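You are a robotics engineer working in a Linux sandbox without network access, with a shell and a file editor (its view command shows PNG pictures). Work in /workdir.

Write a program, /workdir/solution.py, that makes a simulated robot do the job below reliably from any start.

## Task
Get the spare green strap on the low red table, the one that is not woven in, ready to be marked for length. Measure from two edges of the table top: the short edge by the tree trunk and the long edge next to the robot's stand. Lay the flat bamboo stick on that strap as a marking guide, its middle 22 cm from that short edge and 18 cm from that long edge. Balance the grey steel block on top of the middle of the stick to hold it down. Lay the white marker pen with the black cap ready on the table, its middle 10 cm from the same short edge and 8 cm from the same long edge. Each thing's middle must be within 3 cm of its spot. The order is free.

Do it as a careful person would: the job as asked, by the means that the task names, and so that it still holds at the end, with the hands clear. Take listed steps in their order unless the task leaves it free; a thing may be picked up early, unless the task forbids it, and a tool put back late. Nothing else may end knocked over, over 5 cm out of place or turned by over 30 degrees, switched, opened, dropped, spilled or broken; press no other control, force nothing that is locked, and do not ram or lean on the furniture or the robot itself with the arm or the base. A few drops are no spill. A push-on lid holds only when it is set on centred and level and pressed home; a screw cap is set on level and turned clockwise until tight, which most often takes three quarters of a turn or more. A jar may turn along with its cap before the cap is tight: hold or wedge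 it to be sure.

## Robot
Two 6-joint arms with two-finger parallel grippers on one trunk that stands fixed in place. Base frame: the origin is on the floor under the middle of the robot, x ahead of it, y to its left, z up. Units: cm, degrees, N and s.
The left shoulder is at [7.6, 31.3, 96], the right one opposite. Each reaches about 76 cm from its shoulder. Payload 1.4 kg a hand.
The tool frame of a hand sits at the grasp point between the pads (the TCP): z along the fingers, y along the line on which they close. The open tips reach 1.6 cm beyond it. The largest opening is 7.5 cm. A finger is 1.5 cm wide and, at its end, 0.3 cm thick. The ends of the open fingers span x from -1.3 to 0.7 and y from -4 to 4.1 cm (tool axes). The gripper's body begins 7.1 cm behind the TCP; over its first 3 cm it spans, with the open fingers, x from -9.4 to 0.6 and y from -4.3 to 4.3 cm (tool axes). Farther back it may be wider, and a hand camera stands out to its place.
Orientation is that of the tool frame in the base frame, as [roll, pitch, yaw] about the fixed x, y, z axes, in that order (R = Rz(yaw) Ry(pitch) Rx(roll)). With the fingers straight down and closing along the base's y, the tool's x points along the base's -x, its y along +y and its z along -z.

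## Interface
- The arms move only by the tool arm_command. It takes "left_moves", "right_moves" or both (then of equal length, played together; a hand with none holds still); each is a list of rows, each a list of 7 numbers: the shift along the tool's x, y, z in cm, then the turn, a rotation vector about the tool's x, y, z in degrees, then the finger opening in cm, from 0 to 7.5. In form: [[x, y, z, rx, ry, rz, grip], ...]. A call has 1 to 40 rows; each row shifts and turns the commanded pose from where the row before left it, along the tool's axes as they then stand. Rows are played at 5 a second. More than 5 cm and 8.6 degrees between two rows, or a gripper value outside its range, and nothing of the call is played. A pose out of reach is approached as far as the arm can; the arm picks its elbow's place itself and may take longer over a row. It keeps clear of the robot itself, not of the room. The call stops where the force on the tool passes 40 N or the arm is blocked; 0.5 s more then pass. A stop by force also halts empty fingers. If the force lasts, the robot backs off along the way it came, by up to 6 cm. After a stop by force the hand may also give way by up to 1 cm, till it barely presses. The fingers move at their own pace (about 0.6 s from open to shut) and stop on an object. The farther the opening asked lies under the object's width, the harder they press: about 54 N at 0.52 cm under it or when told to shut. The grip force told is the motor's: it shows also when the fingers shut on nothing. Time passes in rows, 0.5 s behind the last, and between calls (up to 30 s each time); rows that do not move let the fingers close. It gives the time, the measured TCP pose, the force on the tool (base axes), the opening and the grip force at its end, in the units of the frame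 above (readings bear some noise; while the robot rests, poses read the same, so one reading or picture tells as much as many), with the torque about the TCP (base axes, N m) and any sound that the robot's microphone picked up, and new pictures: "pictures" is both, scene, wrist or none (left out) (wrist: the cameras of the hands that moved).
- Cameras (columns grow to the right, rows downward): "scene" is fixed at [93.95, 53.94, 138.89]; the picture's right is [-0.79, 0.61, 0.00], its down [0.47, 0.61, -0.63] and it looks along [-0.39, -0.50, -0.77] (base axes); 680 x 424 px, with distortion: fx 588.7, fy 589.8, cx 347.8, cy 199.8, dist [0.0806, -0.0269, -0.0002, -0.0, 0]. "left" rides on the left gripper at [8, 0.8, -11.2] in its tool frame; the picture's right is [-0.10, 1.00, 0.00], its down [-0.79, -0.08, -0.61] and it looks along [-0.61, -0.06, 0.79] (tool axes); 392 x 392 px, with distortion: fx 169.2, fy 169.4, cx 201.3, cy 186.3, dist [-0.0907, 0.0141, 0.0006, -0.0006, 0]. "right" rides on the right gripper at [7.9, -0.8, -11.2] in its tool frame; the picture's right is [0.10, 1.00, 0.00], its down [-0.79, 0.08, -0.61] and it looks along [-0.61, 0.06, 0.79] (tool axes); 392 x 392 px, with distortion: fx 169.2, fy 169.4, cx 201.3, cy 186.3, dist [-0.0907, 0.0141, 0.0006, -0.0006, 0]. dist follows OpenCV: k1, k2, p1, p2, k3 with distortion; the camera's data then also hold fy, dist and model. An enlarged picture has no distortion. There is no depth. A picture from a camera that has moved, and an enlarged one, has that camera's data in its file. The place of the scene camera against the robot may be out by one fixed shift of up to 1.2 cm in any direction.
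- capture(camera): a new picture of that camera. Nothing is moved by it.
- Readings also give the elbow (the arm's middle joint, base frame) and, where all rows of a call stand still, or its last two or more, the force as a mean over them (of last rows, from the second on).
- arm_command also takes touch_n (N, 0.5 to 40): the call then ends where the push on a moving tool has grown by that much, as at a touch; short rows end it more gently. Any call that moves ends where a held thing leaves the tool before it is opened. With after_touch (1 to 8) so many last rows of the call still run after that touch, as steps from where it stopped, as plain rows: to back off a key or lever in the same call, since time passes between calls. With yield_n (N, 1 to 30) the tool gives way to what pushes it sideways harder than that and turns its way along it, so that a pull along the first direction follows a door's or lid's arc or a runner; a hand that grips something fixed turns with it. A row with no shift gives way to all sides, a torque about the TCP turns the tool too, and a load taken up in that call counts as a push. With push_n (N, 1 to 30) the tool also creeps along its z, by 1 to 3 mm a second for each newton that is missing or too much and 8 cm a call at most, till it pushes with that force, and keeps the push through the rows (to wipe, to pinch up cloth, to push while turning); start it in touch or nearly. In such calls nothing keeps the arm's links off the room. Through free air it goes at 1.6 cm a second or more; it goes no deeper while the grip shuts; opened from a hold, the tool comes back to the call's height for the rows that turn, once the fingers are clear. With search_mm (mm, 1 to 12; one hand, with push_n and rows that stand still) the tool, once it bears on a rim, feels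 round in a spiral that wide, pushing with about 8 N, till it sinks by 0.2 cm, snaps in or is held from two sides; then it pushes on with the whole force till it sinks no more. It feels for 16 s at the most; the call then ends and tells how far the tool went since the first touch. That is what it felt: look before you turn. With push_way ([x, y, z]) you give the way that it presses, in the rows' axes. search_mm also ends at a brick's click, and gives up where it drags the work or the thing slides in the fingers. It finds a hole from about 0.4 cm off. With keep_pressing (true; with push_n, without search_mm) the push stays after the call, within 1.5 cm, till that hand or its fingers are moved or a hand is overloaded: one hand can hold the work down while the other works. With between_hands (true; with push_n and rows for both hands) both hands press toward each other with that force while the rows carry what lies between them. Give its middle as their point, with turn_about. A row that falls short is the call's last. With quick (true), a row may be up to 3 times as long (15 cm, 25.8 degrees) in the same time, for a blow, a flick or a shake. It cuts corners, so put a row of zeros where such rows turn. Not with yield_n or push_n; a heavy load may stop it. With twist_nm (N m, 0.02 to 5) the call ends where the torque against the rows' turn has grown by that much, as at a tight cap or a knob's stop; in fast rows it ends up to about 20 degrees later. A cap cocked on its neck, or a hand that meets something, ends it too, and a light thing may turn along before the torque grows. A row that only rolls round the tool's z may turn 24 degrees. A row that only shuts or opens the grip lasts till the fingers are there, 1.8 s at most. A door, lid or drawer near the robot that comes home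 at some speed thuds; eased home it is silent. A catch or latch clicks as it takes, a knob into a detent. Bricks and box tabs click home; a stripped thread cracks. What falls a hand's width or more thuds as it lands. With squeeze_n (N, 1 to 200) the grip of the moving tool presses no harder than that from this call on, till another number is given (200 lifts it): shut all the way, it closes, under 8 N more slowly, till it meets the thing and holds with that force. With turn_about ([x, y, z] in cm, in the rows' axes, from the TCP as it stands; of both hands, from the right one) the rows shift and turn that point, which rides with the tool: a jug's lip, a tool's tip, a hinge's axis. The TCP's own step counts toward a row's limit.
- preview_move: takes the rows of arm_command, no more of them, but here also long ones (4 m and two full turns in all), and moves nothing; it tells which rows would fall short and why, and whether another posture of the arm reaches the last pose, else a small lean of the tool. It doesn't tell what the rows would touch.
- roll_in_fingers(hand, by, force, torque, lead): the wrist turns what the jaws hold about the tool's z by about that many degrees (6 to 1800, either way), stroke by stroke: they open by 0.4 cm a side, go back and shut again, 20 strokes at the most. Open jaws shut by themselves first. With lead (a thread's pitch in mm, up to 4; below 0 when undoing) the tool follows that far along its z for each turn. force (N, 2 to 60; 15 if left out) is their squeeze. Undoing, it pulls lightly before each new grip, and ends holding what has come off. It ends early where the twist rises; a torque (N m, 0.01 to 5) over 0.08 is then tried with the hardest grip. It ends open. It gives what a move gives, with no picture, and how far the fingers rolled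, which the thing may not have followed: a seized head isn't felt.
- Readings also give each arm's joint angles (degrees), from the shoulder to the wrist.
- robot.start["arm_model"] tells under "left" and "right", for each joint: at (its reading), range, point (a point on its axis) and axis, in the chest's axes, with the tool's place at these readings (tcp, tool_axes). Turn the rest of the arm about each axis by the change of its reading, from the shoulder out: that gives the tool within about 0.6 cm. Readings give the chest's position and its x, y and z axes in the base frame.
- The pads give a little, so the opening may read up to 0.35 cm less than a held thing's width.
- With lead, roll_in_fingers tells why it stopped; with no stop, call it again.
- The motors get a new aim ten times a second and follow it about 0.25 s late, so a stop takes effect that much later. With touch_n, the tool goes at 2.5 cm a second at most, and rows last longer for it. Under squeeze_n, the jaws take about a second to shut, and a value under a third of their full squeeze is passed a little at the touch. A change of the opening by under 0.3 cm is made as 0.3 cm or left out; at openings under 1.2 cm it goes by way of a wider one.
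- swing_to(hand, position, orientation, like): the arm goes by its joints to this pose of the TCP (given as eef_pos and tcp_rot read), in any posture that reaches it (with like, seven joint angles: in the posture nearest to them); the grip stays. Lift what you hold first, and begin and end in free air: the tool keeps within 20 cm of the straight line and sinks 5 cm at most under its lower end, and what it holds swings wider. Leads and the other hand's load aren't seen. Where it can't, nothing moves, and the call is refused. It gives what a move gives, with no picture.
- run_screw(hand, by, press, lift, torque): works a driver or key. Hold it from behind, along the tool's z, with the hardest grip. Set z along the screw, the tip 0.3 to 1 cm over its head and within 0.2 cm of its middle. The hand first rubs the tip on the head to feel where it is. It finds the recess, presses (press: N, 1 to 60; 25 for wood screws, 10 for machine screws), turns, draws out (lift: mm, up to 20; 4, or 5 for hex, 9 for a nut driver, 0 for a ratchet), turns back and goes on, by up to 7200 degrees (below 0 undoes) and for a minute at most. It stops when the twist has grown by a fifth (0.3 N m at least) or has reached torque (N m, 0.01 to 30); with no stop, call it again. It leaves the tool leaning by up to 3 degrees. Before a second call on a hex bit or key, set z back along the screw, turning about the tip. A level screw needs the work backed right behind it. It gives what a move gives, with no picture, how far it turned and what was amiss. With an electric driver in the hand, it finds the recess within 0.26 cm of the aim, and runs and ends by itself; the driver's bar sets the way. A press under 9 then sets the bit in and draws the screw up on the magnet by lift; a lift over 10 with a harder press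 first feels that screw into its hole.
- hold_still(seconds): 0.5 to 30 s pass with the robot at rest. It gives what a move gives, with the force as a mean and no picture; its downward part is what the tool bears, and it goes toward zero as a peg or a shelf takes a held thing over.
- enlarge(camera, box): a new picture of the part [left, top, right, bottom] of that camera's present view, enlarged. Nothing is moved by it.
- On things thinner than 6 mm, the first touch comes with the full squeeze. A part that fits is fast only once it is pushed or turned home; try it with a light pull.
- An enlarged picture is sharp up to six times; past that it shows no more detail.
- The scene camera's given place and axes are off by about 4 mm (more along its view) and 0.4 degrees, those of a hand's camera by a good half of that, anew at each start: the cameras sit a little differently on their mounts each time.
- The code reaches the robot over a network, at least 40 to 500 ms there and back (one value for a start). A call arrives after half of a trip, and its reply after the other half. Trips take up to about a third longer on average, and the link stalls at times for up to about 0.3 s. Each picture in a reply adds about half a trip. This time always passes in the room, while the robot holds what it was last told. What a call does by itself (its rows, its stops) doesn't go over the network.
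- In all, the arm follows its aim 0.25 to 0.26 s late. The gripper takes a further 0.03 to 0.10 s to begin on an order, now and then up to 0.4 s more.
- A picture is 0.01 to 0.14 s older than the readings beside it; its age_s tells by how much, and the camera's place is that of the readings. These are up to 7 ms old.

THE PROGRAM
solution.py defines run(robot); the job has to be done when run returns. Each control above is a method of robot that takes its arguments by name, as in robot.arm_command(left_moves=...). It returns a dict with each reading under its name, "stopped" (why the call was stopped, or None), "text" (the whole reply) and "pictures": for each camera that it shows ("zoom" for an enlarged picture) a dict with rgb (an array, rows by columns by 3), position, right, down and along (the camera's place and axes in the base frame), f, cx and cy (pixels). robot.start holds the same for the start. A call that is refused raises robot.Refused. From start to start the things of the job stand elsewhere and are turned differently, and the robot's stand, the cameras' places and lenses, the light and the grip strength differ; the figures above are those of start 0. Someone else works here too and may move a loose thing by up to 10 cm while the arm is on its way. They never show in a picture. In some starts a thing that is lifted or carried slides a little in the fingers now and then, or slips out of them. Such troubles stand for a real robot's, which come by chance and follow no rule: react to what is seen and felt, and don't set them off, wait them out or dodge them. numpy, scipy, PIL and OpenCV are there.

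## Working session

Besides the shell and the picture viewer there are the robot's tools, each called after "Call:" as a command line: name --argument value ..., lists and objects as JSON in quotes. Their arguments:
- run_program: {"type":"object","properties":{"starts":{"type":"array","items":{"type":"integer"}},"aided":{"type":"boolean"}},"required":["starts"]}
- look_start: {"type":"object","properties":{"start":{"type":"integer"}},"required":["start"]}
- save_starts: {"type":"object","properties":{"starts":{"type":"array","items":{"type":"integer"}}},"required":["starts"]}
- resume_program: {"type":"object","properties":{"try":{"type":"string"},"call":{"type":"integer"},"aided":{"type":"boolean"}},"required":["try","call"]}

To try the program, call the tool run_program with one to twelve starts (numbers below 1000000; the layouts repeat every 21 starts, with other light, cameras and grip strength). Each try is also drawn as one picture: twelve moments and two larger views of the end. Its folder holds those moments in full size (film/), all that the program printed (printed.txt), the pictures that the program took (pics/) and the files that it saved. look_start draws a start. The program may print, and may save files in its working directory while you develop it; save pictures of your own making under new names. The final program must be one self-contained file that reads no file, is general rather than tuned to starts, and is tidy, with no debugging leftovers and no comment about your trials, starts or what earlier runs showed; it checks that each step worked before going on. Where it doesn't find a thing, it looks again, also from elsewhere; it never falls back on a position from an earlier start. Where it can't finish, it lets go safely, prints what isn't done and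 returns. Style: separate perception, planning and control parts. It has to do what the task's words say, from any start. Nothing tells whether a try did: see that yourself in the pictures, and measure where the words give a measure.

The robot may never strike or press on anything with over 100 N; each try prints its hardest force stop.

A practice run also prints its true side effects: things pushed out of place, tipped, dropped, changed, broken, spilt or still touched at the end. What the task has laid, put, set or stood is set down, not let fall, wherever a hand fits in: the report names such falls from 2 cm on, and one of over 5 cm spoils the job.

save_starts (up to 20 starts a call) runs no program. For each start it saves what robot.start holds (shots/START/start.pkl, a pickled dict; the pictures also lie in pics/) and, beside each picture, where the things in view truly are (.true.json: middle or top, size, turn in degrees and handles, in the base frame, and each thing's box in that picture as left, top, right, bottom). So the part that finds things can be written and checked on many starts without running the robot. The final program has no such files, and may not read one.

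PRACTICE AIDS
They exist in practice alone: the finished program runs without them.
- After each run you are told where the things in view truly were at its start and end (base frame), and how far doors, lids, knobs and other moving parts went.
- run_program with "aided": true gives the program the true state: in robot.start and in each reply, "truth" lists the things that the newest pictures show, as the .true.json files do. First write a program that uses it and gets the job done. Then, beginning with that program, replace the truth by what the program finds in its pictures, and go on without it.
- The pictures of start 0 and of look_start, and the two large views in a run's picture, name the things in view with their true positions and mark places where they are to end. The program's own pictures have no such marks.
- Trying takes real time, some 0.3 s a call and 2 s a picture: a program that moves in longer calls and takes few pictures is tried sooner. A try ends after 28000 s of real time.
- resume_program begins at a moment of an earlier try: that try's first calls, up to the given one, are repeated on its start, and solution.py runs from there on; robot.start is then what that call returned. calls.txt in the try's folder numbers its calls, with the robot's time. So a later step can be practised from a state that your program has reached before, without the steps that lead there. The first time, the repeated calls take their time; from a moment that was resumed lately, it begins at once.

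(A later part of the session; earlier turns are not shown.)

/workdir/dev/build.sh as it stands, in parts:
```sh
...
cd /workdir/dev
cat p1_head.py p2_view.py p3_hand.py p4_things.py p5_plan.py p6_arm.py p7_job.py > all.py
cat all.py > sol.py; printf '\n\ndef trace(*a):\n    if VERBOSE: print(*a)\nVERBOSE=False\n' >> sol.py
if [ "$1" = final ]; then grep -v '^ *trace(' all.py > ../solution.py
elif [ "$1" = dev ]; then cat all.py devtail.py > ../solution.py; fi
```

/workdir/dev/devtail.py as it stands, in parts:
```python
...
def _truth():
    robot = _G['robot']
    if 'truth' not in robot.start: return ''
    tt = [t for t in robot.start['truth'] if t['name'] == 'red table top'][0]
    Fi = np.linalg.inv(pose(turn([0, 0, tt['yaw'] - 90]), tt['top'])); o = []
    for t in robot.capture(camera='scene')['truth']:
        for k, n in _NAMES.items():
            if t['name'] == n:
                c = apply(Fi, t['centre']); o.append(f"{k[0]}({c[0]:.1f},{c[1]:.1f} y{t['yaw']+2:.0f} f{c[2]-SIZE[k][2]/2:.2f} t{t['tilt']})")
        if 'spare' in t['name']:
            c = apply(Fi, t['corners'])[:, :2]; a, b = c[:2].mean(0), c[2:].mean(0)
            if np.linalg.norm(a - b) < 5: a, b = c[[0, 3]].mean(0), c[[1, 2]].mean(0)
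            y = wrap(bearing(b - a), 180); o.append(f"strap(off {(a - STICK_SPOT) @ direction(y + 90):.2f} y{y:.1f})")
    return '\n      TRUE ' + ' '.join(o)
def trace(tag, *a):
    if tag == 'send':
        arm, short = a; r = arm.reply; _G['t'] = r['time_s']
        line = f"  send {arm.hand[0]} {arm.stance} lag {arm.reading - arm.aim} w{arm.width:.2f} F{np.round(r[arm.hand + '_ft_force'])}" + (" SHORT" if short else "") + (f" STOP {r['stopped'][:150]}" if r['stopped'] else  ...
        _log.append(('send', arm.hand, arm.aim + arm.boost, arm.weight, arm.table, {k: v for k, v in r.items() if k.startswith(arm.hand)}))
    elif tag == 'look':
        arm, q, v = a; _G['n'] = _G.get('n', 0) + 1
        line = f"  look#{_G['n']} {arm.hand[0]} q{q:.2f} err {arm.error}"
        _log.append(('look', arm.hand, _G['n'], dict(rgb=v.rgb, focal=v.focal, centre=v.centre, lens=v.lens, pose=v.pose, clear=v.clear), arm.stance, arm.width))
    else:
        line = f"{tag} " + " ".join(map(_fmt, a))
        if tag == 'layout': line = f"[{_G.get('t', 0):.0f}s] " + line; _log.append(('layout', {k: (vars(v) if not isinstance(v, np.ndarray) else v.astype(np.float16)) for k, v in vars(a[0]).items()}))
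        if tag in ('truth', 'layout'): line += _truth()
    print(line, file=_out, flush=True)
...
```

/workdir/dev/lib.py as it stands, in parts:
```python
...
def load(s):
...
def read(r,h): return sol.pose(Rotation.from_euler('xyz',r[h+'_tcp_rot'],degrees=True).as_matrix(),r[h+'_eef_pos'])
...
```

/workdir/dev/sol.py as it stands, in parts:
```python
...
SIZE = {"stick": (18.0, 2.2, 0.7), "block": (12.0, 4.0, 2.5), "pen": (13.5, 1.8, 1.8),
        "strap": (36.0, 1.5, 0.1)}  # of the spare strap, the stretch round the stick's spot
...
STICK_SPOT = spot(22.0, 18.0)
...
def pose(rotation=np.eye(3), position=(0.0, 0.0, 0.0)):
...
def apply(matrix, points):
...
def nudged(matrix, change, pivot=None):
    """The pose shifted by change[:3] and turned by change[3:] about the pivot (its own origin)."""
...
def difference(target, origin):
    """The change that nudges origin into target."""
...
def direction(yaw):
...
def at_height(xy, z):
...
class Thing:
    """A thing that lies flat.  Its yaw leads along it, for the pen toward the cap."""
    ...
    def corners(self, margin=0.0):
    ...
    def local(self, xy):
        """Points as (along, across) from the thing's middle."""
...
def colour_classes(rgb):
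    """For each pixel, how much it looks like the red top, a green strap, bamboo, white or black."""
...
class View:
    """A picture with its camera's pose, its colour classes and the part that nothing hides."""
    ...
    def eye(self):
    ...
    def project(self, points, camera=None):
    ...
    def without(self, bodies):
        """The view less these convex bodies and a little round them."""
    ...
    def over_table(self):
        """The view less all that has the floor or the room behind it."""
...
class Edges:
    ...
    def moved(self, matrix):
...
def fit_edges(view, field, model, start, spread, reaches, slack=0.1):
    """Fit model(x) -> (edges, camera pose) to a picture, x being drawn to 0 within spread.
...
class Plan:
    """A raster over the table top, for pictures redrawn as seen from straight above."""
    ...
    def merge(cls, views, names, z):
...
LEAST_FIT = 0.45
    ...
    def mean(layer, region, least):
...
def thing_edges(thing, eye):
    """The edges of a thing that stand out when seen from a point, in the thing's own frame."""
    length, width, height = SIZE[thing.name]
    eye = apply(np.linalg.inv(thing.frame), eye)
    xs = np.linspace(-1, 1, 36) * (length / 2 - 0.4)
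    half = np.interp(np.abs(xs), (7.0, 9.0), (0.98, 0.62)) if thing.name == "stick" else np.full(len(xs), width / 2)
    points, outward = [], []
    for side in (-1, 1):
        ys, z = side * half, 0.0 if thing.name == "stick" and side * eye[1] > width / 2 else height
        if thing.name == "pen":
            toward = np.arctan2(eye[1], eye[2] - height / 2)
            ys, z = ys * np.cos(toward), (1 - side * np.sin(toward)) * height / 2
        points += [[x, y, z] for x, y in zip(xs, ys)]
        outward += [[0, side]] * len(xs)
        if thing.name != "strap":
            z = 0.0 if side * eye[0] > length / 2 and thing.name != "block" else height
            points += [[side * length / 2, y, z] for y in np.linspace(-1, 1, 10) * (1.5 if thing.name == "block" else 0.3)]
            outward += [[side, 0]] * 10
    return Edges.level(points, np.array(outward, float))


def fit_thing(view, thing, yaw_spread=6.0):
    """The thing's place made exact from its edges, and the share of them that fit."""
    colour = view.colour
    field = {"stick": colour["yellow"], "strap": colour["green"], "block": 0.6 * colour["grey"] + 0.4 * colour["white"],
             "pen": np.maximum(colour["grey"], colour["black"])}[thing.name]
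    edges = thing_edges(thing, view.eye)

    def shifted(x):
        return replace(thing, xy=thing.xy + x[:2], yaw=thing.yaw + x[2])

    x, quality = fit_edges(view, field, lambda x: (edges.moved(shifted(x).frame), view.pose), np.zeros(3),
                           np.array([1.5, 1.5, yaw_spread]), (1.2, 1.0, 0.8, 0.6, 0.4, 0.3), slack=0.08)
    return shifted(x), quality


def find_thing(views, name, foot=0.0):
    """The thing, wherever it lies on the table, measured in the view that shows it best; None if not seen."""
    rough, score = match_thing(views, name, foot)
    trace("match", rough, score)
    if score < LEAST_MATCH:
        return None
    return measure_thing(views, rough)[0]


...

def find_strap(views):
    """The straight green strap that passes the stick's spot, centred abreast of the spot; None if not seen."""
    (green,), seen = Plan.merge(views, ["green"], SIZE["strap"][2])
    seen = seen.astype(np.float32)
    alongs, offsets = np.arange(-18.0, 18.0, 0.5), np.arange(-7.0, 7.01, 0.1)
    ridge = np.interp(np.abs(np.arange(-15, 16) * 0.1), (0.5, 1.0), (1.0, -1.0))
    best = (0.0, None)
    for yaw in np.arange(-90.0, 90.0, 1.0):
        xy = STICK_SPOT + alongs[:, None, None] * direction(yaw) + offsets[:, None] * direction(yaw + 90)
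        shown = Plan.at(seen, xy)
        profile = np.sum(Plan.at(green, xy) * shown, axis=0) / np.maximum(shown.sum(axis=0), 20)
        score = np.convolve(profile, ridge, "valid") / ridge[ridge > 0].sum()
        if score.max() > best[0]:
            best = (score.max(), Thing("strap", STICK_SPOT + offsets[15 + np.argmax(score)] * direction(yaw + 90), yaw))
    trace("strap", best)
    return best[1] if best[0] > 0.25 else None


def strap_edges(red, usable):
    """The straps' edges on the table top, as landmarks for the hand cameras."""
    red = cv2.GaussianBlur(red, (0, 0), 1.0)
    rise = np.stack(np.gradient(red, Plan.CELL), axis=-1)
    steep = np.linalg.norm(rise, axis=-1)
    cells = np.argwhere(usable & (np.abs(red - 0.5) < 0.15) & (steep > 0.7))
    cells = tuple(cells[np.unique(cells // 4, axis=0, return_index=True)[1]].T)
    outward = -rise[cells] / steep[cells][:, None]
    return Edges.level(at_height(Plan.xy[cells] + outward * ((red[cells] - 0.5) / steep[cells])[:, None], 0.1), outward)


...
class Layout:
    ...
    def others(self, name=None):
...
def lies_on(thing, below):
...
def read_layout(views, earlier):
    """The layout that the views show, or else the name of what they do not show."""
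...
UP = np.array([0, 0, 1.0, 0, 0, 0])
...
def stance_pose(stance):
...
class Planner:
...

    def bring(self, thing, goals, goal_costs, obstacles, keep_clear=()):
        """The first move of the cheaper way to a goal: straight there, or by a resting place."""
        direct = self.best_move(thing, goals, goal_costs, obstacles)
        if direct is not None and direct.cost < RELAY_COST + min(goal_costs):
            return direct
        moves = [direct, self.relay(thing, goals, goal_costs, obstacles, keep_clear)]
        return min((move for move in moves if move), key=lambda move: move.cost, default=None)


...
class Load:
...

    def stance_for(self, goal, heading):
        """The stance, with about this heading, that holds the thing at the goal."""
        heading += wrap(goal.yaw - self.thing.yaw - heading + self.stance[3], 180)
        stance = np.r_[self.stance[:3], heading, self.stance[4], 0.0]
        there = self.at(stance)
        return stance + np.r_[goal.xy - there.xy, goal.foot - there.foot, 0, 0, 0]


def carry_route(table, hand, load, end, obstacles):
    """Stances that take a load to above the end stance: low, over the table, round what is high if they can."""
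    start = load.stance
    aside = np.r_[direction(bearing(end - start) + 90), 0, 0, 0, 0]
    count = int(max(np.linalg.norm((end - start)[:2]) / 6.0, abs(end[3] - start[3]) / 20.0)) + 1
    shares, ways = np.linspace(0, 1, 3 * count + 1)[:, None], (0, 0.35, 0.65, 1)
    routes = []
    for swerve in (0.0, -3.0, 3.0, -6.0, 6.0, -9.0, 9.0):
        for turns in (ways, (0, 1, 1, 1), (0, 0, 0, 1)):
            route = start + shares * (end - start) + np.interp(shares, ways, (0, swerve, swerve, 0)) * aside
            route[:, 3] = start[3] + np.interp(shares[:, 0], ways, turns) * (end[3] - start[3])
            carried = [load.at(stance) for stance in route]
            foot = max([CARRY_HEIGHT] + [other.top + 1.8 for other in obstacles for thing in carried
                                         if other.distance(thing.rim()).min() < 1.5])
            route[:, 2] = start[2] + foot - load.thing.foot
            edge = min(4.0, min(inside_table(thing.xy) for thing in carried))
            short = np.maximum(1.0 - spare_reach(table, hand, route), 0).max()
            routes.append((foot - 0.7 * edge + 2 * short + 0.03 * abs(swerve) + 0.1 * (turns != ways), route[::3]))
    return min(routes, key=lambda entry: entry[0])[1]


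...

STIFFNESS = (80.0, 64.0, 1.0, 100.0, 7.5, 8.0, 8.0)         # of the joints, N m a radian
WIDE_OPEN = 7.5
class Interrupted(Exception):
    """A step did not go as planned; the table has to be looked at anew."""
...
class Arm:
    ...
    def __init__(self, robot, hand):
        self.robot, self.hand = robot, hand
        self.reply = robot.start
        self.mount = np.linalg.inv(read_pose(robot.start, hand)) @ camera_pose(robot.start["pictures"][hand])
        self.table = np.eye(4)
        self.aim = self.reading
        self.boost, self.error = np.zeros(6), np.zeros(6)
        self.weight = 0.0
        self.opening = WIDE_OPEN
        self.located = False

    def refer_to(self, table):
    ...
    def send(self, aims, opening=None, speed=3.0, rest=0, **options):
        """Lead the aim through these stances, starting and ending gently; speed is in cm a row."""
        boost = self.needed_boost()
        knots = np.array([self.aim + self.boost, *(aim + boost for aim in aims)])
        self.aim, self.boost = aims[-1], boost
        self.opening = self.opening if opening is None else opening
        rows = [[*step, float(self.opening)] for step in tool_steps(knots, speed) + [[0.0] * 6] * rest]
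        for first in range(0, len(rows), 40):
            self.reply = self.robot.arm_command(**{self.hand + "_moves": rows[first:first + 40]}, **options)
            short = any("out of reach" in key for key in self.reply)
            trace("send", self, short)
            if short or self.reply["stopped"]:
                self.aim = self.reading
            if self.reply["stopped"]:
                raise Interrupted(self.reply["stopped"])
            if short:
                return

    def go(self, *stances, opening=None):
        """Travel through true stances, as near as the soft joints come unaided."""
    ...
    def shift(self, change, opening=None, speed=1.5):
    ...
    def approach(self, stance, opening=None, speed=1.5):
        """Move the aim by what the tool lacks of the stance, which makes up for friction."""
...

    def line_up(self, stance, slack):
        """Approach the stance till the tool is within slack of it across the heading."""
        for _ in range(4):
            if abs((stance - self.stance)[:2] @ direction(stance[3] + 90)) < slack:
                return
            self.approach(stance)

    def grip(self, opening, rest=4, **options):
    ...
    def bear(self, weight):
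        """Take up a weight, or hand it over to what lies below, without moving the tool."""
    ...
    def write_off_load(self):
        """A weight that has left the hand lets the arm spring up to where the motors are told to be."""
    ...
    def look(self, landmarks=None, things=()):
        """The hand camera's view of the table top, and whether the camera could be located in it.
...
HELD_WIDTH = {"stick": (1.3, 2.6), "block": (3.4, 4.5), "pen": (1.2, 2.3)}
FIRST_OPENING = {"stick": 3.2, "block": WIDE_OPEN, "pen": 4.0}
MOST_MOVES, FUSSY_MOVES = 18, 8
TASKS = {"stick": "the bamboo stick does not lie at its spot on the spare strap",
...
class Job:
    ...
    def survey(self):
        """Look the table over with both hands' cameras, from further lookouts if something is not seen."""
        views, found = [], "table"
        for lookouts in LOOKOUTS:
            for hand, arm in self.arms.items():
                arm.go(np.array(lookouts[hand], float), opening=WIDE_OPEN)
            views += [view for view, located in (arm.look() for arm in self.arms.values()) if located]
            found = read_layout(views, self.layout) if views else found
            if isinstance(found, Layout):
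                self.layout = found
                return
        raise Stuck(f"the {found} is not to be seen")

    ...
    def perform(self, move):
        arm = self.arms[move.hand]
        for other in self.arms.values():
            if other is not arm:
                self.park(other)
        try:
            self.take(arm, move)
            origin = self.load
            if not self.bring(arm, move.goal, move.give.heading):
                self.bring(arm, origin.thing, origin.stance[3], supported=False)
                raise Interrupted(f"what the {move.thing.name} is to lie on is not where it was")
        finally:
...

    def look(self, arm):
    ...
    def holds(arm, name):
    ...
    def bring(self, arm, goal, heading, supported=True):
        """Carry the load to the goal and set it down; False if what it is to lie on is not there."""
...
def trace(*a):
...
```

```bash
cd /workdir/runs/008_start0; grep -v '^match\|^strap' out.txt | sed 's/      TRUE//' | cut -c1-170 | awk '/^move/{n++} n==2||n==3'
```

```text
move left stick(8.29,25.74 y1.7 f0.00) h2 o-3.0 t35 l0 -> stick(-4.14,9.87 y21.0 f0.10) h21 o-3.0 t35 l0 cost 0.8
  send r [-23.03 -26.22  25.86  -0.26   9.96  -0.06] lag [ 0.25  0.02 -0.1  -0.26 -0.04 -0.06] w7.50 F[ 4.  0. -2.]
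  send l [ 4.86 25.44  7.63  1.88 35.13  0.17] lag [-0.03 -0.2   0.54  0.19  0.13  0.17] w7.48 F[-8.  2.  4.]
  look#9 l q0.85 err [-1.99  1.21 -1.04  0.07 -3.66  3.35]
again 0.87 [stick(8.07,26.16 y2.3 f0.00) 1.00] [stick(8.07,26.16 y2.3 f0.00) 1.00]
  send l [ 5.07 26.09  3.66  2.15 35.54 -0.29] lag [ 0.37 -0.13  0.7   0.02  0.66 -0.13] w4.99 F[-11.   2.   9.]
  look#10 l q0.81 err [-1.97  1.24 -1.11 -0.16 -4.12  3.02]
again 0.86 [stick(8.09,26.18 y2.1 f0.00) 1.00] [stick(8.09,26.18 y2.0 f0.00) 1.00]
  send l [ 4.64 26.1   2.38  2.06 34.66 -0.26] lag [ 0.32 -0.09  0.58  0.01  0.32 -0.39] w4.99 F[-1.  0.  1.]
  send l [ 4.9  26.08  1.65  2.16 35.15 -0.08] lag [ 0.53 -0.07  0.84  0.11  0.47 -0.47] w4.99 F[-6.  2.  7.]
truth before grip stick(8.09,26.18 y2.1 f0.00)
 s(8.3,26.1 y-178 f-0.05 t0) b(-15.9,20.5 y90 f-0.05 t0) p(-16.9,-20.9 y92 f-0.00 t0) strap(off 1.68 y20.3)
  send l [ 4.97 26.09  1.64  2.17 35.44  0.08] lag [ 0.6  -0.06  0.83  0.12  0.76 -0.3 ] w1.89 F[-5.  3.  5.]
  send l [ 4.97 26.09  1.64  2.17 35.44  0.08] lag [ 0.6  -0.06  0.83  0.12  0.76 -0.3 ] w1.89 F[-5.  2.  4.]
truth gripped stick(8.09,26.20 y2.2 f0.00)
 s(8.3,26.2 y181 f0.05 t0) b(-15.9,20.5 y90 f-0.05 t0) p(-16.9,-20.9 y92 f-0.00 t0) strap(off 1.68 y20.3)
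  send l [ 3.78 26.41  2.84  2.32 33.52  0.72] lag [-0.59  0.26 -0.97  0.27 -1.17  0.33] w1.89 F[ 6. -1. -5.]
  send l [ 4.92 26.08  4.66  2.23 35.54  0.17] lag [-0.64  0.25 -0.95  0.33 -1.07  0.41] w1.89 F[ 3.  0. -4.]
  send l [ 1.92 21.73  4.5   6.28 35.14  0.07] lag [-0.69  0.23 -1.09 -0.27 -1.37  0.42] w1.89 F[-1.  1.  0.]
  send l [-0.67 17.42  4.91 11.71 36.06 -0.27] lag [-0.32  0.23 -0.82 -0.13 -0.75  0.11] w1.89 F[ 3. -1. -4.]
  send l [-4.41 13.3   4.56 16.26 35.12  0.54] lag [-0.67  0.44 -0.9  -0.16 -1.07  0.62] w1.89 F[ 2. -2. -6.]
  send l [-6.26  8.26  6.07 20.98 36.52 -1.32] lag [ 0.12 -0.05  0.53 -0.18  0.01 -0.69] w1.89 F[-6.  7.  4.]
  look#11 l q0.78 err [-1.1   2.36 -1.12 -0.39 -0.83  5.62]
truth held stick(-2.87,10.17 y20.9 f4.42) 1.00 stick(-2.47,10.49 y20.8 f4.42)
 s(-2.4,10.0 y-160 f4.75 t5) b(-15.9,20.5 y90 f-0.05 t0) p(-16.9,-20.9 y92 f-0.00 t0) strap(off 1.68 y20.3)
support strap(-4.14,9.86 y20.7 f0.00) 1.00 strap(-4.14,9.87 y21.0 f0.00)
  send l [-6.54  9.08  3.31 20.84 39.75  0.67] lag [ 0.24 -0.06  0.49  0.11 -0.05 -0.02] w1.89 F[ 1. -2. -1.]
  look#12 l q0.59 err [-0.88  2.42 -1.08 -0.97 -0.99  5.7 ]
truth held stick(-3.70,9.77 y19.7 f1.71) 0.69 stick(-3.79,9.90 y20.4 f1.71)
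 s(-3.4,9.7 y-160 f2.05 t5) b(-15.9,20.5 y90 f-0.05 t0) p(-16.9,-20.9 y92 f-0.00 t0) strap(off 1.68 y20.3)
support strap(-4.15,9.89 y20.4 f0.00) 0.83 strap(-4.14,9.86 y20.7 f0.00)
  send l [-6.6   8.95  2.76 20.76 39.79 -0.37] lag [ 0.4  -0.33  0.71 -0.15  0.14 -0.39] w1.89 F[-3.  4.  4.]
  send l [-6.73  9.15  2.49 21.01 39.69 -0.46] lag [ 0.42 -0.41  0.66 -0.16  0.25 -0.85] w1.89 F[ 1. -2.  2.]
truth over stick(-4.12,9.81 y20.4 f0.85) stick(-4.15,9.89 y20.4 f0.10)
 s(-3.9,9.8 y-159 f1.15 t5) b(-15.9,20.5 y90 f-0.05 t0) p(-16.9,-20.9 y92 f-0.00 t0) strap(off 1.68 y20.3)
  send l [-6.71  9.13  1.78 20.87 39.67 -0.16] lag [ 0.47 -0.51  1.   -0.31  0.32 -1.  ] w1.89 F[-4.  4.  7.]
  send l [-6.7   9.13  1.79 20.87 39.67 -0.16] lag [ 0.48 -0.51  1.01 -0.31  0.32 -1.  ] w1.89 F[-3.  3.  5.]
truth down stick(-4.09,9.79 y20.3 f0.15)
 s(-3.8,9.7 y-159 f0.45 t3) b(-15.9,20.5 y90 f-0.05 t0) p(-16.9,-20.9 y92 f-0.00 t0) strap(off 1.52 y20.3)
  send l [-6.74  9.21  1.56 21.07 39.65  0.07] lag [ 0.44 -0.42  0.78 -0.11  0.3  -0.78] w3.19 F[-4.  5.  4.]
truth opened
 s(-3.7,9.8 y-160 f0.15 t0) b(-15.9,20.5 y90 f-0.05 t0) p(-16.9,-20.9 y92 f-0.00 t0) strap(off 1.51 y20.3)
  send l [-7.59  9.99  1.92 21.19 38.95  1.4 ] lag [-0.41  0.35 -0.86  0.01 -0.4   0.55] w3.19 F[ 4. -4. -5.]
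  send l [-7.33  9.8  12.02 21.05 39.17  1.03] lag [-0.15  0.16 -0.76 -0.13 -0.18  0.18] w4.99 F[ 2. -2. -3.]
truth risen
 s(-4.1,10.3 y-163 f0.15 t0) b(-15.9,20.5 y90 f-0.05 t0) p(-16.9,-20.9 y92 f-0.00 t0) strap(off 2.07 y17.0)
  send l [-15.33  19.07  22.37   0.17   9.55   0.78] lag [-0.33  0.07 -0.63  0.17 -0.45  0.78] w7.50 F[ 0. -0. -2.]
  send r [-14.88 -15.08  23.16   0.04  10.36   0.43] lag [ 0.12 -0.08  0.16  0.04  0.36  0.43] w7.50 F[-7. -1.  2.]
  look#13 l q0.93 err [-1.51  1.33 -0.61 -0.86 -2.76  4.17]
  look#14 r q0.92 err [-1.22  0.57  0.25  1.21 -0.44 -0.61]
[141s] layout stick(-4.27,9.94 y16.6 f0.10) block(-16.15,20.16 y89.5 f0.00) pen(-17.27,-20.50 y91.9 f0.00) strap(-4.28,10.36 y18.0 f0.00) ['block', 'pen']
 s(-4.1,10.3 y-163 f0.15 t0) b(-15.9,20.5 y90 f-0.05 t0) p(-16.9,-20.9 y92 f-0.00 t0) strap(off 2.07 y17.0)
move right block(-16.15,20.16 y89.5 f0.00) h90 o0.0 t30 l0 -> block(-4.27,9.94 y16.6 f0.80) h17 o0.0 t30 l0 cost 0.2
  send l [-25.67  43.58  25.8    0.02   9.77   0.26] lag [-0.01 -0.14 -0.16  0.02 -0.23  0.26] w7.50 F[ 4.  1. -2.]
  send r [-16.05  19.61   8.31  89.01  29.96  -0.18] lag [ 0.11 -0.2   0.57 -0.51 -0.04 -0.18] w7.50 F[-3. -4.  4.]
  look#15 r q0.81 err [-0.57  0.12 -0.4   1.31 -1.62 -0.45]
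again 1.00 [block(-16.14,20.69 y89.4 f0.00) 0.95] [block(-16.14,20.69 y89.4 f0.00) 0.95]
  send r [-15.97  20.49   5.84  89.77  29.89  -0.11] lag [ 0.28 -0.05  0.48 -0.13 -0.15 -0.29] w7.00 F[-2. -3.  3.]
  look#16 r q0.84 err [-0.49  0.09 -0.46  1.35 -1.66 -0.43]
again 0.98 [block(-16.10,20.69 y89.4 f0.00) 0.99] [block(-16.10,20.69 y89.4 f0.00) 0.99]
  send r [-15.93  20.61   3.25  89.41  30.34  -0.26] lag [ 0.46  0.22  0.59 -0.08  0.19 -0.55] w7.00 F[ 4.  3. -3.]
  send r [-16.29  20.17   2.1   89.42  29.84   0.25] lag [ 0.28  0.04  0.45 -0.02  0.03 -0.3 ] w7.00 F[-3. -4.  4.]
truth before grip block(-16.10,20.69 y89.4 f0.00)
 s(-4.1,10.3 y-163 f0.15 t0) b(-15.9,20.5 y90 f-0.05 t0) p(-16.9,-20.9 y92 f-0.00 t0) strap(off 2.07 y17.0)
  send r [-16.23  20.32   2.16  89.42  30.14   0.08] lag [ 0.34  0.19  0.51 -0.02  0.33 -0.47] w3.98 F[ 0. -1.  3.]
  send r [-15.85  20.69   2.53  89.38  31.14  -0.77] lag [ 0.72  0.56  0.88 -0.05  1.33 -1.32] w3.98 F[-2. -2. -7.]
truth gripped block(-15.85,21.07 y89.4 f0.37)
 s(-4.1,10.3 y-163 f0.15 t0) b(-15.7,20.7 y90 f0.05 t1) p(-16.9,-20.9 y92 f-0.00 t0) strap(off 2.07 y17.0)
  send r [-15.93  20.58   4.45  89.45  30.94  -0.51] lag [ 0.64  0.45  0.17  0.01  1.13 -1.06] w3.98 F[  9.   8. -18.]
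  send r [-16.09  20.47   4.94  89.4   30.74  -0.43] lag [ 0.4   0.23 -0.05  0.03  0.73 -0.73] w3.98 F[  7.   7. -17.]
  send r [-14.02  18.12   5.    72.26  29.85  -1.79] lag [-0.58  0.38 -0.21  1.11 -0.56 -1.95] w3.98 F[  1.   1. -14.]
  send r [-10.34  15.37   4.99  52.76  31.25  -1.27] lag [-0.67  0.48 -0.38  0.89 -0.46 -2.83] w3.98 F[  0.   2. -11.]
  send r [-7.26 12.58  5.26 34.36 32.04 -0.35] lag [-0.5   0.51 -0.28  0.47  0.44 -2.99] w3.98 F[  3.   4. -15.]
  send r [-3.83 10.55  6.43 16.7  33.56  1.12] lag [ 0.31  1.23  0.99  0.58  2.86 -1.86] w3.98 F[-4. -3. -6.]
  look#17 r q0.88 err [-1.21 -0.12 -0.49  1.86 -1.23 -1.65]
truth held block(-4.67,9.93 y17.5 f4.24) 0.61 block(-4.19,10.46 y17.2 f4.24)
 s(-4.1,10.3 y-163 f0.15 t0) b(-3.6,10.5 y17 f4.15 t4) p(-16.9,-20.9 y92 f-0.00 t0) strap(off 2.07 y17.0)
support stick(-4.34,10.20 y16.4 f0.10) 1.00 stick(-4.27,9.94 y16.6 f0.10)
  send r [-4.1   9.92  5.13 15.61 33.36  2.14] lag [0.42 0.53 1.57 0.09 2.23 0.27] w3.98 F[-6. -4. -4.]
  look#18 r q0.85 err [-1.22 -0.08 -0.48  1.65 -1.31 -1.73]
truth held block(-4.27,9.82 y15.8 f3.00) 0.79 block(-4.25,9.54 y15.7 f3.00)
 s(-4.1,10.3 y-163 f0.15 t0) b(-3.1,10.1 y16 f2.95 t4) p(-16.9,-20.9 y92 f-0.00 t0) strap(off 2.07 y17.0)
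support stick(-4.35,10.22 y16.3 f0.10) 1.00 stick(-4.34,10.20 y16.4 f0.10)
  send r [-3.75 10.34  3.81 15.97 33.55  1.39] lag [0.86 0.52 1.63 0.15 2.5  1.66] w3.98 F[-9. -7. -1.]
truth over block(-3.90,10.21 y16.3 f1.66) block(-4.35,10.22 y16.3 f0.80)
 s(-4.1,10.3 y-163 f0.15 t0) b(-2.6,10.2 y16 f1.55 t4) p(-16.9,-20.9 y92 f-0.00 t0) strap(off 2.07 y17.0)
  send r [-3.94 10.51  3.55 16.03 33.51  0.32] lag [1.12 0.67 1.92 0.27 2.74 1.98] w3.98 F[-4. -3. -4.]
  send r [-4.66 10.34  2.72 16.17 31.09 -1.14] lag [0.4  0.51 1.09 0.41 0.32 0.52] w3.98 F[-2. -1.  3.]
truth down block(-4.81,10.21 y16.6 f0.57)
 s(-4.3,10.2 y-164 f0.05 t1) b(-3.3,10.2 y16 f0.75 t1) p(-16.9,-20.9 y92 f-0.00 t0) strap(off 2.09 y17.2)
  send r [-4.6  10.32  2.77 16.13 31.09 -1.06] lag [0.46 0.49 1.14 0.37 0.32 0.6 ] w7.48 F[-1. -0. -0.]
truth opened
 s(-4.3,10.3 y-164 f0.05 t1) b(-3.3,10.2 y16 f0.75 t0) p(-16.9,-20.9 y92 f-0.00 t0) strap(off 2.12 y17.1)
  send r [-5.52  9.47  2.82 15.95 29.89 -1.65] lag [-0.46 -0.36 -0.81  0.19 -0.89  0.01] w7.48 F[ 4.  4. -5.]
  send r [-5.28  9.59 12.97 15.96 30.39 -1.48] lag [-0.22 -0.25 -0.66  0.2  -0.38  0.18] w7.48 F[ 4.  3. -3.]
truth risen
 s(-4.3,10.3 y-164 f0.05 t1) b(-3.3,10.2 y16 f0.75 t0) p(-16.9,-20.9 y92 f-0.00 t0) strap(off 2.12 y17.1)
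  send l [-15.77  20.94  23.69  -0.25  10.59  -0.6 ] lag [-0.77  1.94  0.69 -0.25  0.59 -0.6 ] w7.50 F[-3.  2.  2.] SHORT
  send r [-14.92 -14.98  22.72  -0.09   9.89  -0.16] lag [ 0.08  0.02 -0.28 -0.09 -0.11 -0.16] w7.48 F[ 2.  1. -2.]
  look#19 l q0.91 err [-1.59  1.23 -0.36 -0.61 -2.86  3.95]
  look#20 r q0.91 err [-1.31  0.54 -0.07  1.49 -0.28 -0.63]
under stick(-4.49,9.96 y16.7 f0.10) 1.00
[214s] layout stick(-4.49,9.96 y16.7 f0.10) block(-3.60,10.00 y15.8 f0.80) pen(-17.29,-20.50 y91.9 f0.00) strap(-4.25,10.26 y18.0 f0.00) ['pen']
 s(-4.3,10.3 y-164 f0.05 t1) b(-3.3,10.2 y16 f0.75 t0) p(-16.9,-20.9 y92 f-0.00 t0) strap(off 2.12 y17.1)
```

```bash
cd /workdir/dev; cat >> lib.py <<'E'
def logged(run):
    L=pickle.load(open(f'/workdir/runs/{run}/log.pkl','rb')); V={}
    for e in L:
        if e[0]=='look':
            v=sol.View.__new__(sol.View); v.__dict__.update(e[3]); v.colour=sol.colour_classes(v.rgb); v.stance=e[4]; v.hand=e[1]; V[e[2]]=v
    return L,V
def TH(n,x,y,yaw,f=0.): return sol.Thing(n,np.array([x,y],float),yaw,f)
def show(v,things,box=None,k=2):
    im=cv2.resize(v.rgb[:,:,::-1],None,fx=k,fy=k,interpolation=cv2.INTER_CUBIC); m=cv2.resize(v.clear,None,fx=k,fy=k,interpolation=0)
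    im[m==0]=im[m==0]*0.7+np.array([70,0,0])
    for t in things:
        for p in v.project(sol.thing_edges(t,v.eye).moved(t.frame).points):
            if abs(p).max()<1e4: cv2.circle(im,tuple(np.rint((p+.5)*k-.5).astype(int)),1,(255,255,0) if t.name!='block' else (255,0,0),-1)
    return im if box is None else im[box[1]*k:box[3]*k,box[0]*k:box[2]*k]
def ortho(v,z=0.1,box=(-24,24,-2,24),res=0.05):
    g=np.stack(np.meshgrid(np.arange(box[0],box[1],res),np.arange(box[3],box[2],-res)),-1)
    return cv2.remap(v.rgb[:,:,::-1],v.project(sol.at_height(g,z)).astype(np.float32),None,cv2.INTER_CUBIC)
E
cat > t1.py <<'E'
from lib import *
from sol import *
L,V=logged('008_start0')
a=show(V[17],[TH('block',-4.67,9.93,17.5,4.24),TH('stick',-4.34,10.2,16.4,.1)],(100,0,300,230),3)
b=show(V[18],[TH('block',-4.27,9.82,15.8,3.0),TH('stick',-4.35,10.22,16.3,.1)],(100,0,300,230),3)
g=np.stack(np.meshgrid(np.arange(-24,24,.04),np.arange(5,-5,-.04)),-1); v=V[7]
o=cv2.remap(v.rgb[:,:,::-1],v.project(apply(TH('strap',*STICK_SPOT,21.).frame,at_height(g,0.1))).astype(np.float32),None,cv2.INTER_CUBIC); o[::25,::5]=255; o[::5,::150]=255
cv2.imwrite('/tmp/m.png',np.vstack([np.hstack([a,b]),o[:,:1200]]))
E
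python3 t1.py
cat > t_stiff.py <<'E'
from lib import *
from sol import *
from scipy.optimize import least_squares
import sys
rows=[]
for run in sys.argv[1:]:
    L,V=logged(run); d,T=load(int(run.split('start')[1])%21)
    for e in L:
        if e[0]!='send' or not e[3]: continue
        h=e[1]; m=d['arm_model'][h]; chest=pose(np.array(d['chest axes']).T,d['chest position'])
        def fk(q):
            C=chest; A=[]
            for ax,p,at,a in zip(m['axis'],m['point'],m['at'],np.insert(q,2,0)):
                ax=C[:3,:3]@ax; pt=apply(C,p); A.append((ax,pt)); C=nudged(C,np.r_[0,0,0,ax*(a-at)],pt)
            return C@pose(np.array(m['tool_axes']).T,m['tcp']),[A[i] for i in (0,1,3,4,5,6)]
        q0=np.delete(e[5][h+'_joint angles'],2)
        ik=lambda P:least_squares(lambda q:difference(P,fk(q)[0]),q0).x
        qa,qr=ik(e[4]@stance_pose(e[2])),ik(read(e[5],h)); t,A=fk(qr)
        rows.append((qr-qa,[ax@np.cross(t[:3,3]-p,[0,0,-9.2])/100 for ax,p in A]))
D=np.array([r[0] for r in rows]); Tq=np.array([r[1] for r in rows])
for j in range(1,5):
    k=(Tq[:,j]@D[:,j])/(Tq[:,j]@Tq[:,j]); res=D[:,j]-k*Tq[:,j]; print(j,len(D),'K',57.3/k,'resid',np.percentile(res,[5,25,50,75,95]),'mean defl',D[:,j].mean())
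E
python3 t_stiff.py 008_start0; python3 t_stiff.py 008_start2
```

```text
1 18 K 73.99334846739325 resid [-1.26 -1.06  0.17  0.99  1.15] mean defl 3.3624920043121906
2 18 K 78.39616267985143 resid [-0.92 -0.54  0.1   0.46  0.78] mean defl 1.435112027516385
3 18 K 10.714464591876864 resid [-0.97 -0.71 -0.18  0.39  0.67] mean defl 3.143429610836923
4 18 K 8.298710784498644 resid [-0.39 -0.21 -0.06  0.01  0.15] mean defl 0.5545733404955134
1 11 K 72.9051268784666 resid [-1.21 -0.95 -0.24  0.96  1.05] mean defl 3.714036817539525
2 11 K 86.7533837218964 resid [-0.52 -0.24 -0.07  0.24  0.64] mean defl 1.5214617462714415
3 11 K 8.986806063333702 resid [-0.45 -0.19 -0.01  0.17  0.43] mean defl 4.671168244858809
4 11 K 9.71509969588644 resid [-0.24 -0.03  0.11  0.17  0.33] mean defl 0.14960824601245484
```

View /tmp/m.png

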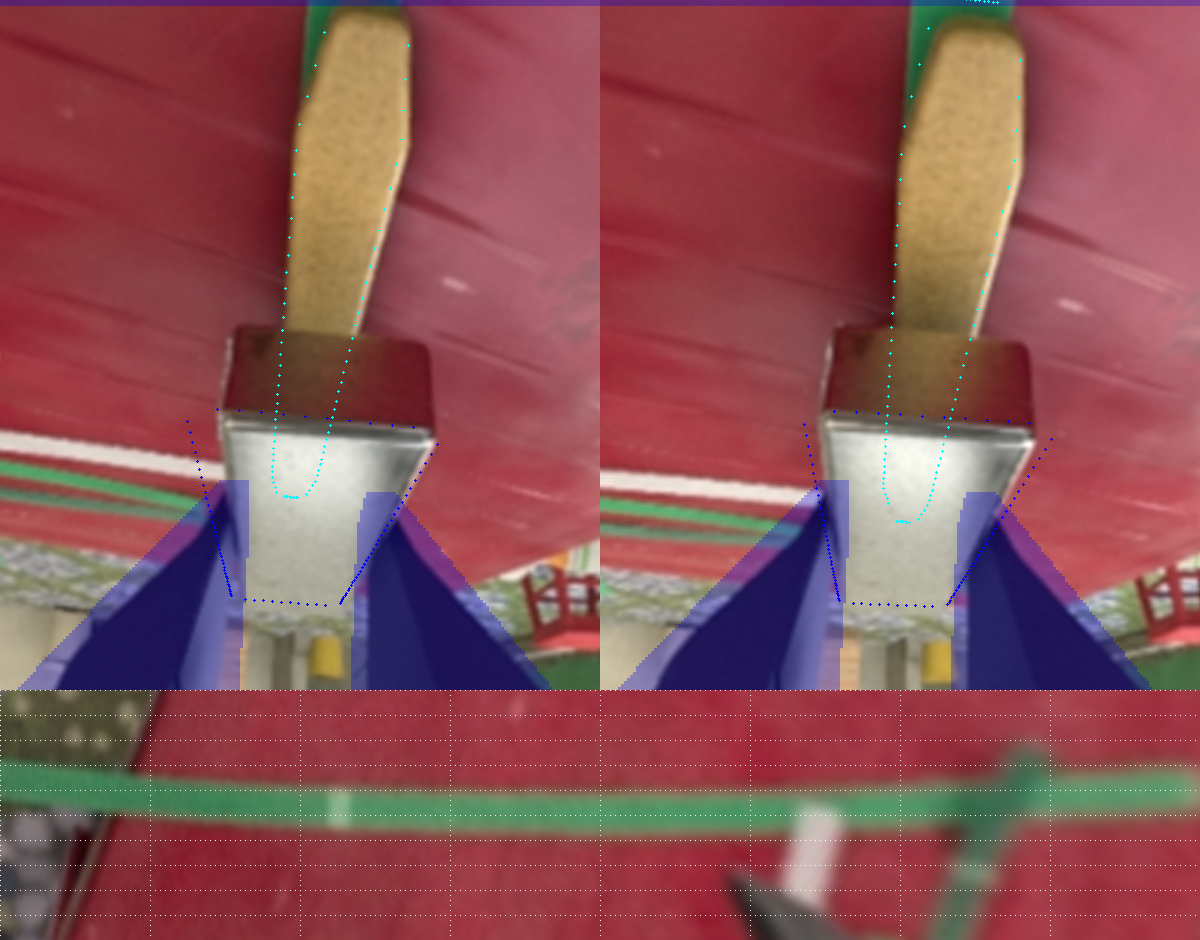

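```bash
cd /workdir/dev; python3 - <<'E'
def sub(f,a,b):
    s=open(f).read(); assert s.count(a)==1,(f,a,s.count(a)); open(f,'w').write(s.replace(a,b))
def between(f,a,b,new):
    s=open(f).read(); i=s.index(a); j=s.index(b,i) if b else len(s); open(f,'w').write(s[:i]+new+s[j:])
f='p4_things.py'
sub(f,'''        if thing.name != "strap":
            z = 0.0 if side * eye[0] > length / 2 and thing.name != "block" else height
            points += [[side * length / 2, y, z] for y in np.linspace(-1, 1, 10) * (1.5 if thing.name == "block" else 0.3)]
            outward += [[side, 0]] * 10
''','''        z = 0.0 if side * eye[0] > length / 2 and thing.name != "block" else height
        points += [[side * length / 2, y, z] for y in np.linspace(-1, 1, 10) * (1.5 if thing.name == "block" else 0.3)]
        outward += [[side, 0]] * 10
''')
between(f,'def fit_thing','def find_thing','''def fit_thing(view, thing, yaw_spread=6.0, foot_spread=0.01):
    """The thing's place made exact from its edges, and the share of them that fit."""
    colour = view.colour
    field = {"stick": colour["yellow"], "block": 0.6 * colour["grey"] + 0.4 * colour["white"],
             "pen": np.maximum(colour["grey"], colour["black"])}[thing.name]
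    edges = thing_edges(thing, view.eye)

    def shifted(x):
        return Thing(thing.name, thing.xy + x[:2], thing.yaw + x[2], thing.foot + x[3])

    x, quality = fit_edges(view, field, lambda x: (edges.moved(shifted(x).frame), view.pose), np.zeros(4),
                           np.array([1.5, 1.5, yaw_spread, foot_spread]), (1.2, 1.0, 0.8, 0.6, 0.4, 0.3), slack=0.08)
    return shifted(x), quality


''')
between(f,'def find_strap','def strap_edges','''def find_strap(views):
    """The green strap that passes the stick's spot, as its tangent abreast of the spot; None if not seen."""
    (green,), seen = Plan.merge(views, ["green"], SIZE["strap"][2])
    seen = seen.astype(np.float32)
    alongs, offsets = np.arange(-16.0, 16.0, 0.5)[:, None, None], np.arange(-7.0, 7.01, 0.1)
    ridge = np.interp(np.abs(np.arange(-15, 16) * 0.1), (0.5, 1.0), (1.0, -1.0))

    def trial(yaw, bow):
        xy = STICK_SPOT + alongs * direction(yaw) + (offsets[:, None] + bow * alongs ** 2) * direction(yaw + 90)
        shown = Plan.at(seen, xy)
        profile = np.sum(Plan.at(green, xy) * shown, axis=0) / np.maximum(shown.sum(axis=0), 20)
        score = np.convolve(profile, ridge, "valid") / ridge[ridge > 0].sum()
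        return score.max(), yaw, offsets[15 + np.argmax(score)] + 25 * bow

    _, rough, _ = max(trial(yaw, 0.0) for yaw in np.arange(-90.0, 90.0, 2.0))
    score, yaw, offset = max(trial(rough + more, bow) for more in np.arange(-5, 5.1, 0.5) for bow in np.arange(-5, 6) * 0.001)
    trace("strap", score, yaw, offset)
    return Thing("strap", STICK_SPOT + offset * direction(yaw + 90), yaw) if score > 0.25 else None


''')
sub(f,'as its tangent abreast of the spot; None if not seen','straightened over a stick\'s length; None if not seen')
f='p5_plan.py'
sub(f,'''    def stance_for(self''','''    def nudged(self, left):
        """The load, if it sits so much further to the tool's left."""
        return replace(self, thing=replace(self.thing, xy=self.thing.xy + left * direction(self.stance[3] + 90)))

    def stance_for(self''')
sub(f,'''def carry_route(table, hand, load, end, obstacles):
    """Stances that take a load to above the end stance: low, over the table, round what is high if they can."""
    start = load.stance
''','''def carry_route(table, hand, load, start, end, obstacles):
    """Stances from above the start to above the end: low, over the table, round what is high if they can."""
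''')
sub(f,"route[:, 2] = start[2] + foot - load.thing.foot","route[:, 2] = load.stance[2] + foot - load.thing.foot")
f='p6_arm.py'
sub(f,"(80.0, 64.0, 1.0, 100.0, 7.5, 8.0, 8.0) ","(80.0, 74.0, 1.0, 80.0, 10.0, 10.0, 10.0)")
sub(f,"        self.located = False\n","        self.located = self.astray = False\n")
sub(f,'''            if short or self.reply["stopped"]:
                self.aim = self.reading
''','''            if short or self.reply["stopped"]:
                self.astray = True
                if np.linalg.norm((self.reading - self.aim)[:3]) > 1.6:
                    self.aim = self.reading
''')
between(f,'    def go(','    def shift','''    def go(self, *stances, opening=None, speed=3.0):
        """Travel through true stances, as near as the soft joints come unaided."""
        self.send([stance - self.error for stance in stances], opening, speed)

    def restate_aim(self):
        """After a call that ended early the motors' aim is not known exactly: set it anew, in free air."""
        if self.astray:
            self.astray = False
            tool = self.table @ stance_pose(self.aim)
            self.reply = self.robot.swing_to(
                hand=self.hand, position=tool[:3, 3].tolist(), like=list(self.reply[self.hand + "_joint angles"]),
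                orientation=Rotation.from_matrix(tool[:3, :3]).as_euler("xyz", degrees=True).tolist())
            trace("send", self, "RESTATED")

''')
sub(f,'''    def line_up(''','''    def rise(self, height, speed=1.5):
        """Go straight up after coming down.  The aim first crosses the band in which friction holds the joints."""
        lag = self.reading - self.aim
        across = self.aim + 2 * lag * min(1.0, 1.2 / (np.linalg.norm(lag[:3]) + 1e-6)) * (lag[2] > 0)
        self.send([across, across + height * UP], speed=speed)

    def line_up(''')
f='p7_job.py'
sub(f,'''            for hand, arm in self.arms.items():
                arm.go(np.array(lookouts[hand], float), opening=WIDE_OPEN)
''','''            for arm in sorted(self.arms.values(), key=lambda arm: abs(arm.stance[1])):
                arm.go(np.array(lookouts[arm.hand], float), opening=WIDE_OPEN)
                arm.restate_aim()
''')
sub(f,'FIRST_OPENING = {"stick": 3.2, "block": WIDE_OPEN, "pen": 4.0}\n','''RELEASE_OPENING = {"stick": 5.4, "block": WIDE_OPEN, "pen": 5.0}
# How far over its goal a thing is led before the arm relaxes: the block then sinks by itself,
# the pen is to touch so that it does not roll, and the fingertips are to stay off the strap.
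RELEASE_HEIGHT = {"stick": 0.25, "block": 0.3, "pen": -0.3}
''')
between(f,'    def bring(','def run','''    def bring(self, arm, goal, heading):
        """Carry the load to the goal and set it down; False if the stick that it is to lie on is not there."""
        name = goal.name
        start = np.r_[arm.stance[:4], self.load.stance[4:]]
        route = carry_route(self.table, arm.hand, self.load, start, self.load.stance_for(goal, heading), self.layout.others(name))
        arm.rise(max(route[0][2] - start[2] - 1.0, 0.0))
        for stance in route:
            arm.go(stance, speed=2.0)
            if not self.holds(arm, name):
                raise Interrupted(f"the {name} slipped out of the fingers")
        stacking = name == "block" and lies_on(goal, self.layout.stick)
        for height in (1.6, 0.8):
            view = self.look(arm)
            expected = self.load.at(arm.stance)
            held, quality = fit_thing(view, expected, yaw_spread=0.3, foot_spread=0.5)
            trace("truth", "held", held, quality, expected)
            if quality > LEAST_FIT:
                self.load = self.load.nudged(np.clip(expected.local(held.xy)[1], -0.5, 0.5))
            if stacking:
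                stick, quality = fit_thing(view.without([expected.corners(0.2), held.corners(0.2)]), self.layout.stick, yaw_spread=1.0)
                trace("support", stick, quality)
                if quality > LEAST_FIT:
                    goal = replace(goal, xy=stick.xy, yaw=stick.yaw)
                elif height > 1:
                    return False
            stance = self.load.stance_for(goal, heading)
            arm.approach(stance + height * UP)
        arm.line_up(stance + 0.8 * UP, slack=0.15 if goal.foot > 0.05 else 0.6)
        trace("truth", "over", self.load.at(arm.stance), goal)
        self.set_down(arm, stance)
        return True

    def set_down(self, arm, stance):
        arm.approach(stance + RELEASE_HEIGHT[self.load.thing.name] * UP, speed=0.7)
        arm.bear(0.0)
        trace("truth", "down", self.load.at(arm.stance))
        self.load = None

    def let_go(self, arm, name):
        """Set down what is still held, open the fingers and rise."""
        try:
            if self.load and self.holds(arm, name):
                self.set_down(arm, arm.stance - self.load.at(arm.stance).foot * UP)
        finally:
            self.load = None
            arm.write_off_load()
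            arm.grip(max(RELEASE_OPENING[name], arm.opening))
            trace("truth", "opened")
            arm.rise(2.0)
            arm.shift(9.0 * UP, speed=2.5)
            trace("truth", "risen")


''')
sub(f,"origin.stance[3], supported=False)","origin.stance[3])")
sub(f,'''f"what the {move.thing.name} is to lie on is not where it was"''','''"the stick is not where it was"''')
f='devtail.py'
between(f,"        if 'spare' in t['name']:","    return '\\n","""        if 'spare' in t['name']:
            c = apply(Fi, t['corners'])[:, :2]; a, b = c[np.argmin(c[:, 0])], c[np.argmax(c[:, 0])]
            o.append(f"strap({a[0]:.1f},{a[1]:.1f} {b[0]:.1f},{b[1]:.1f})")
""")
sub(f,'(" SHORT" if short else "")','(f" SHORT {short}" if short else "")')
E
./build.sh dev; cat > t1.py <<'E'
from lib import *
from sol import *
sol.VERBOSE=True
for r in ('008_start0','008_start2'):
  L,V=logged(r); lay=None
  surv=[k for k in V if V[k].stance[2]>20]
  for a,b in zip(surv[::2],surv[1::2]):
    sol.VERBOSE=False
    import time; t0=time.time(); lay=read_layout([V[a].over_table(),V[b].over_table()],lay); print(a,lay.strap.xy,lay.strap.yaw,lay.strap.local(STICK_SPOT),lay.strap.local(lay.stick.xy),lay.stick.local(lay.block.xy),round(time.time()-t0,1))
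L,V=logged('008_start0')
for k,t in ((17,TH('block',-4.19,10.46,17.2,4.24)),(18,TH('block',-3.55,10.0,15.7,3.0))):
    h,q=fit_thing(V[k].over_table(),t,.3,.5); print(h,q,t.local(h.xy))
E
python3 t1.py
```

```text
1 [-4.08  9.71] 21.0 [ 0.   -0.22] [17.58 10.42] [-17.08  -9.48] 1.5
7 [-4.09  9.73] 21.0 [ 0.   -0.25] [17.29 10.51] [-24.65  -4.86] 1.4
13 [-4.19 10.1 ] 17.5 [ 0.   -0.62] [-0.12 -0.12] [-8.48 13.18] 1.4
19 [-4.11  9.83] 18.0 [-0.   -0.35] [-0.33  0.24] [ 0.87 -0.22] 1.2
25 [-4.14  9.93] 18.5 [-0.   -0.45] [-0.32  0.09] [ 0.42 -0.21] 1.2
1 [-4.02  9.55] 21.0 [ 0.   -0.05] [ 6.35 12.86] [-13.79   2.04] 1.4
7 [-4.02  9.55] 21.5 [-0.   -0.05] [-2.25  5.48] [-8.76 11.42] 1.3
13 [-4.1   9.73] 22.5 [-0.   -0.25] [ 0.58 -0.04] [-6.85 19.11] 1.3
19 [-4.06  9.64] 22.5 [ 0.   -0.15] [0.01 0.11] [1.74 0.06] 1.2
25 [-4.14  9.82] 23.0 [-0.   -0.35] [-0.1  -0.09] [1.47 0.07] 1.2
Thing(name='block', xy=array([-4.12, 10.4 ]), yaw=np.float64(17.201686860647488), foot=np.float64(3.7577369651240278)) 0.7985094747235698 [ 0.05 -0.08]
Thing(name='block', xy=array([-3.68, 10.07]), yaw=np.float64(15.721919875733985), foot=np.float64(2.5718725538723626)) 0.6455310728491807 [-0.1  0.1]
```

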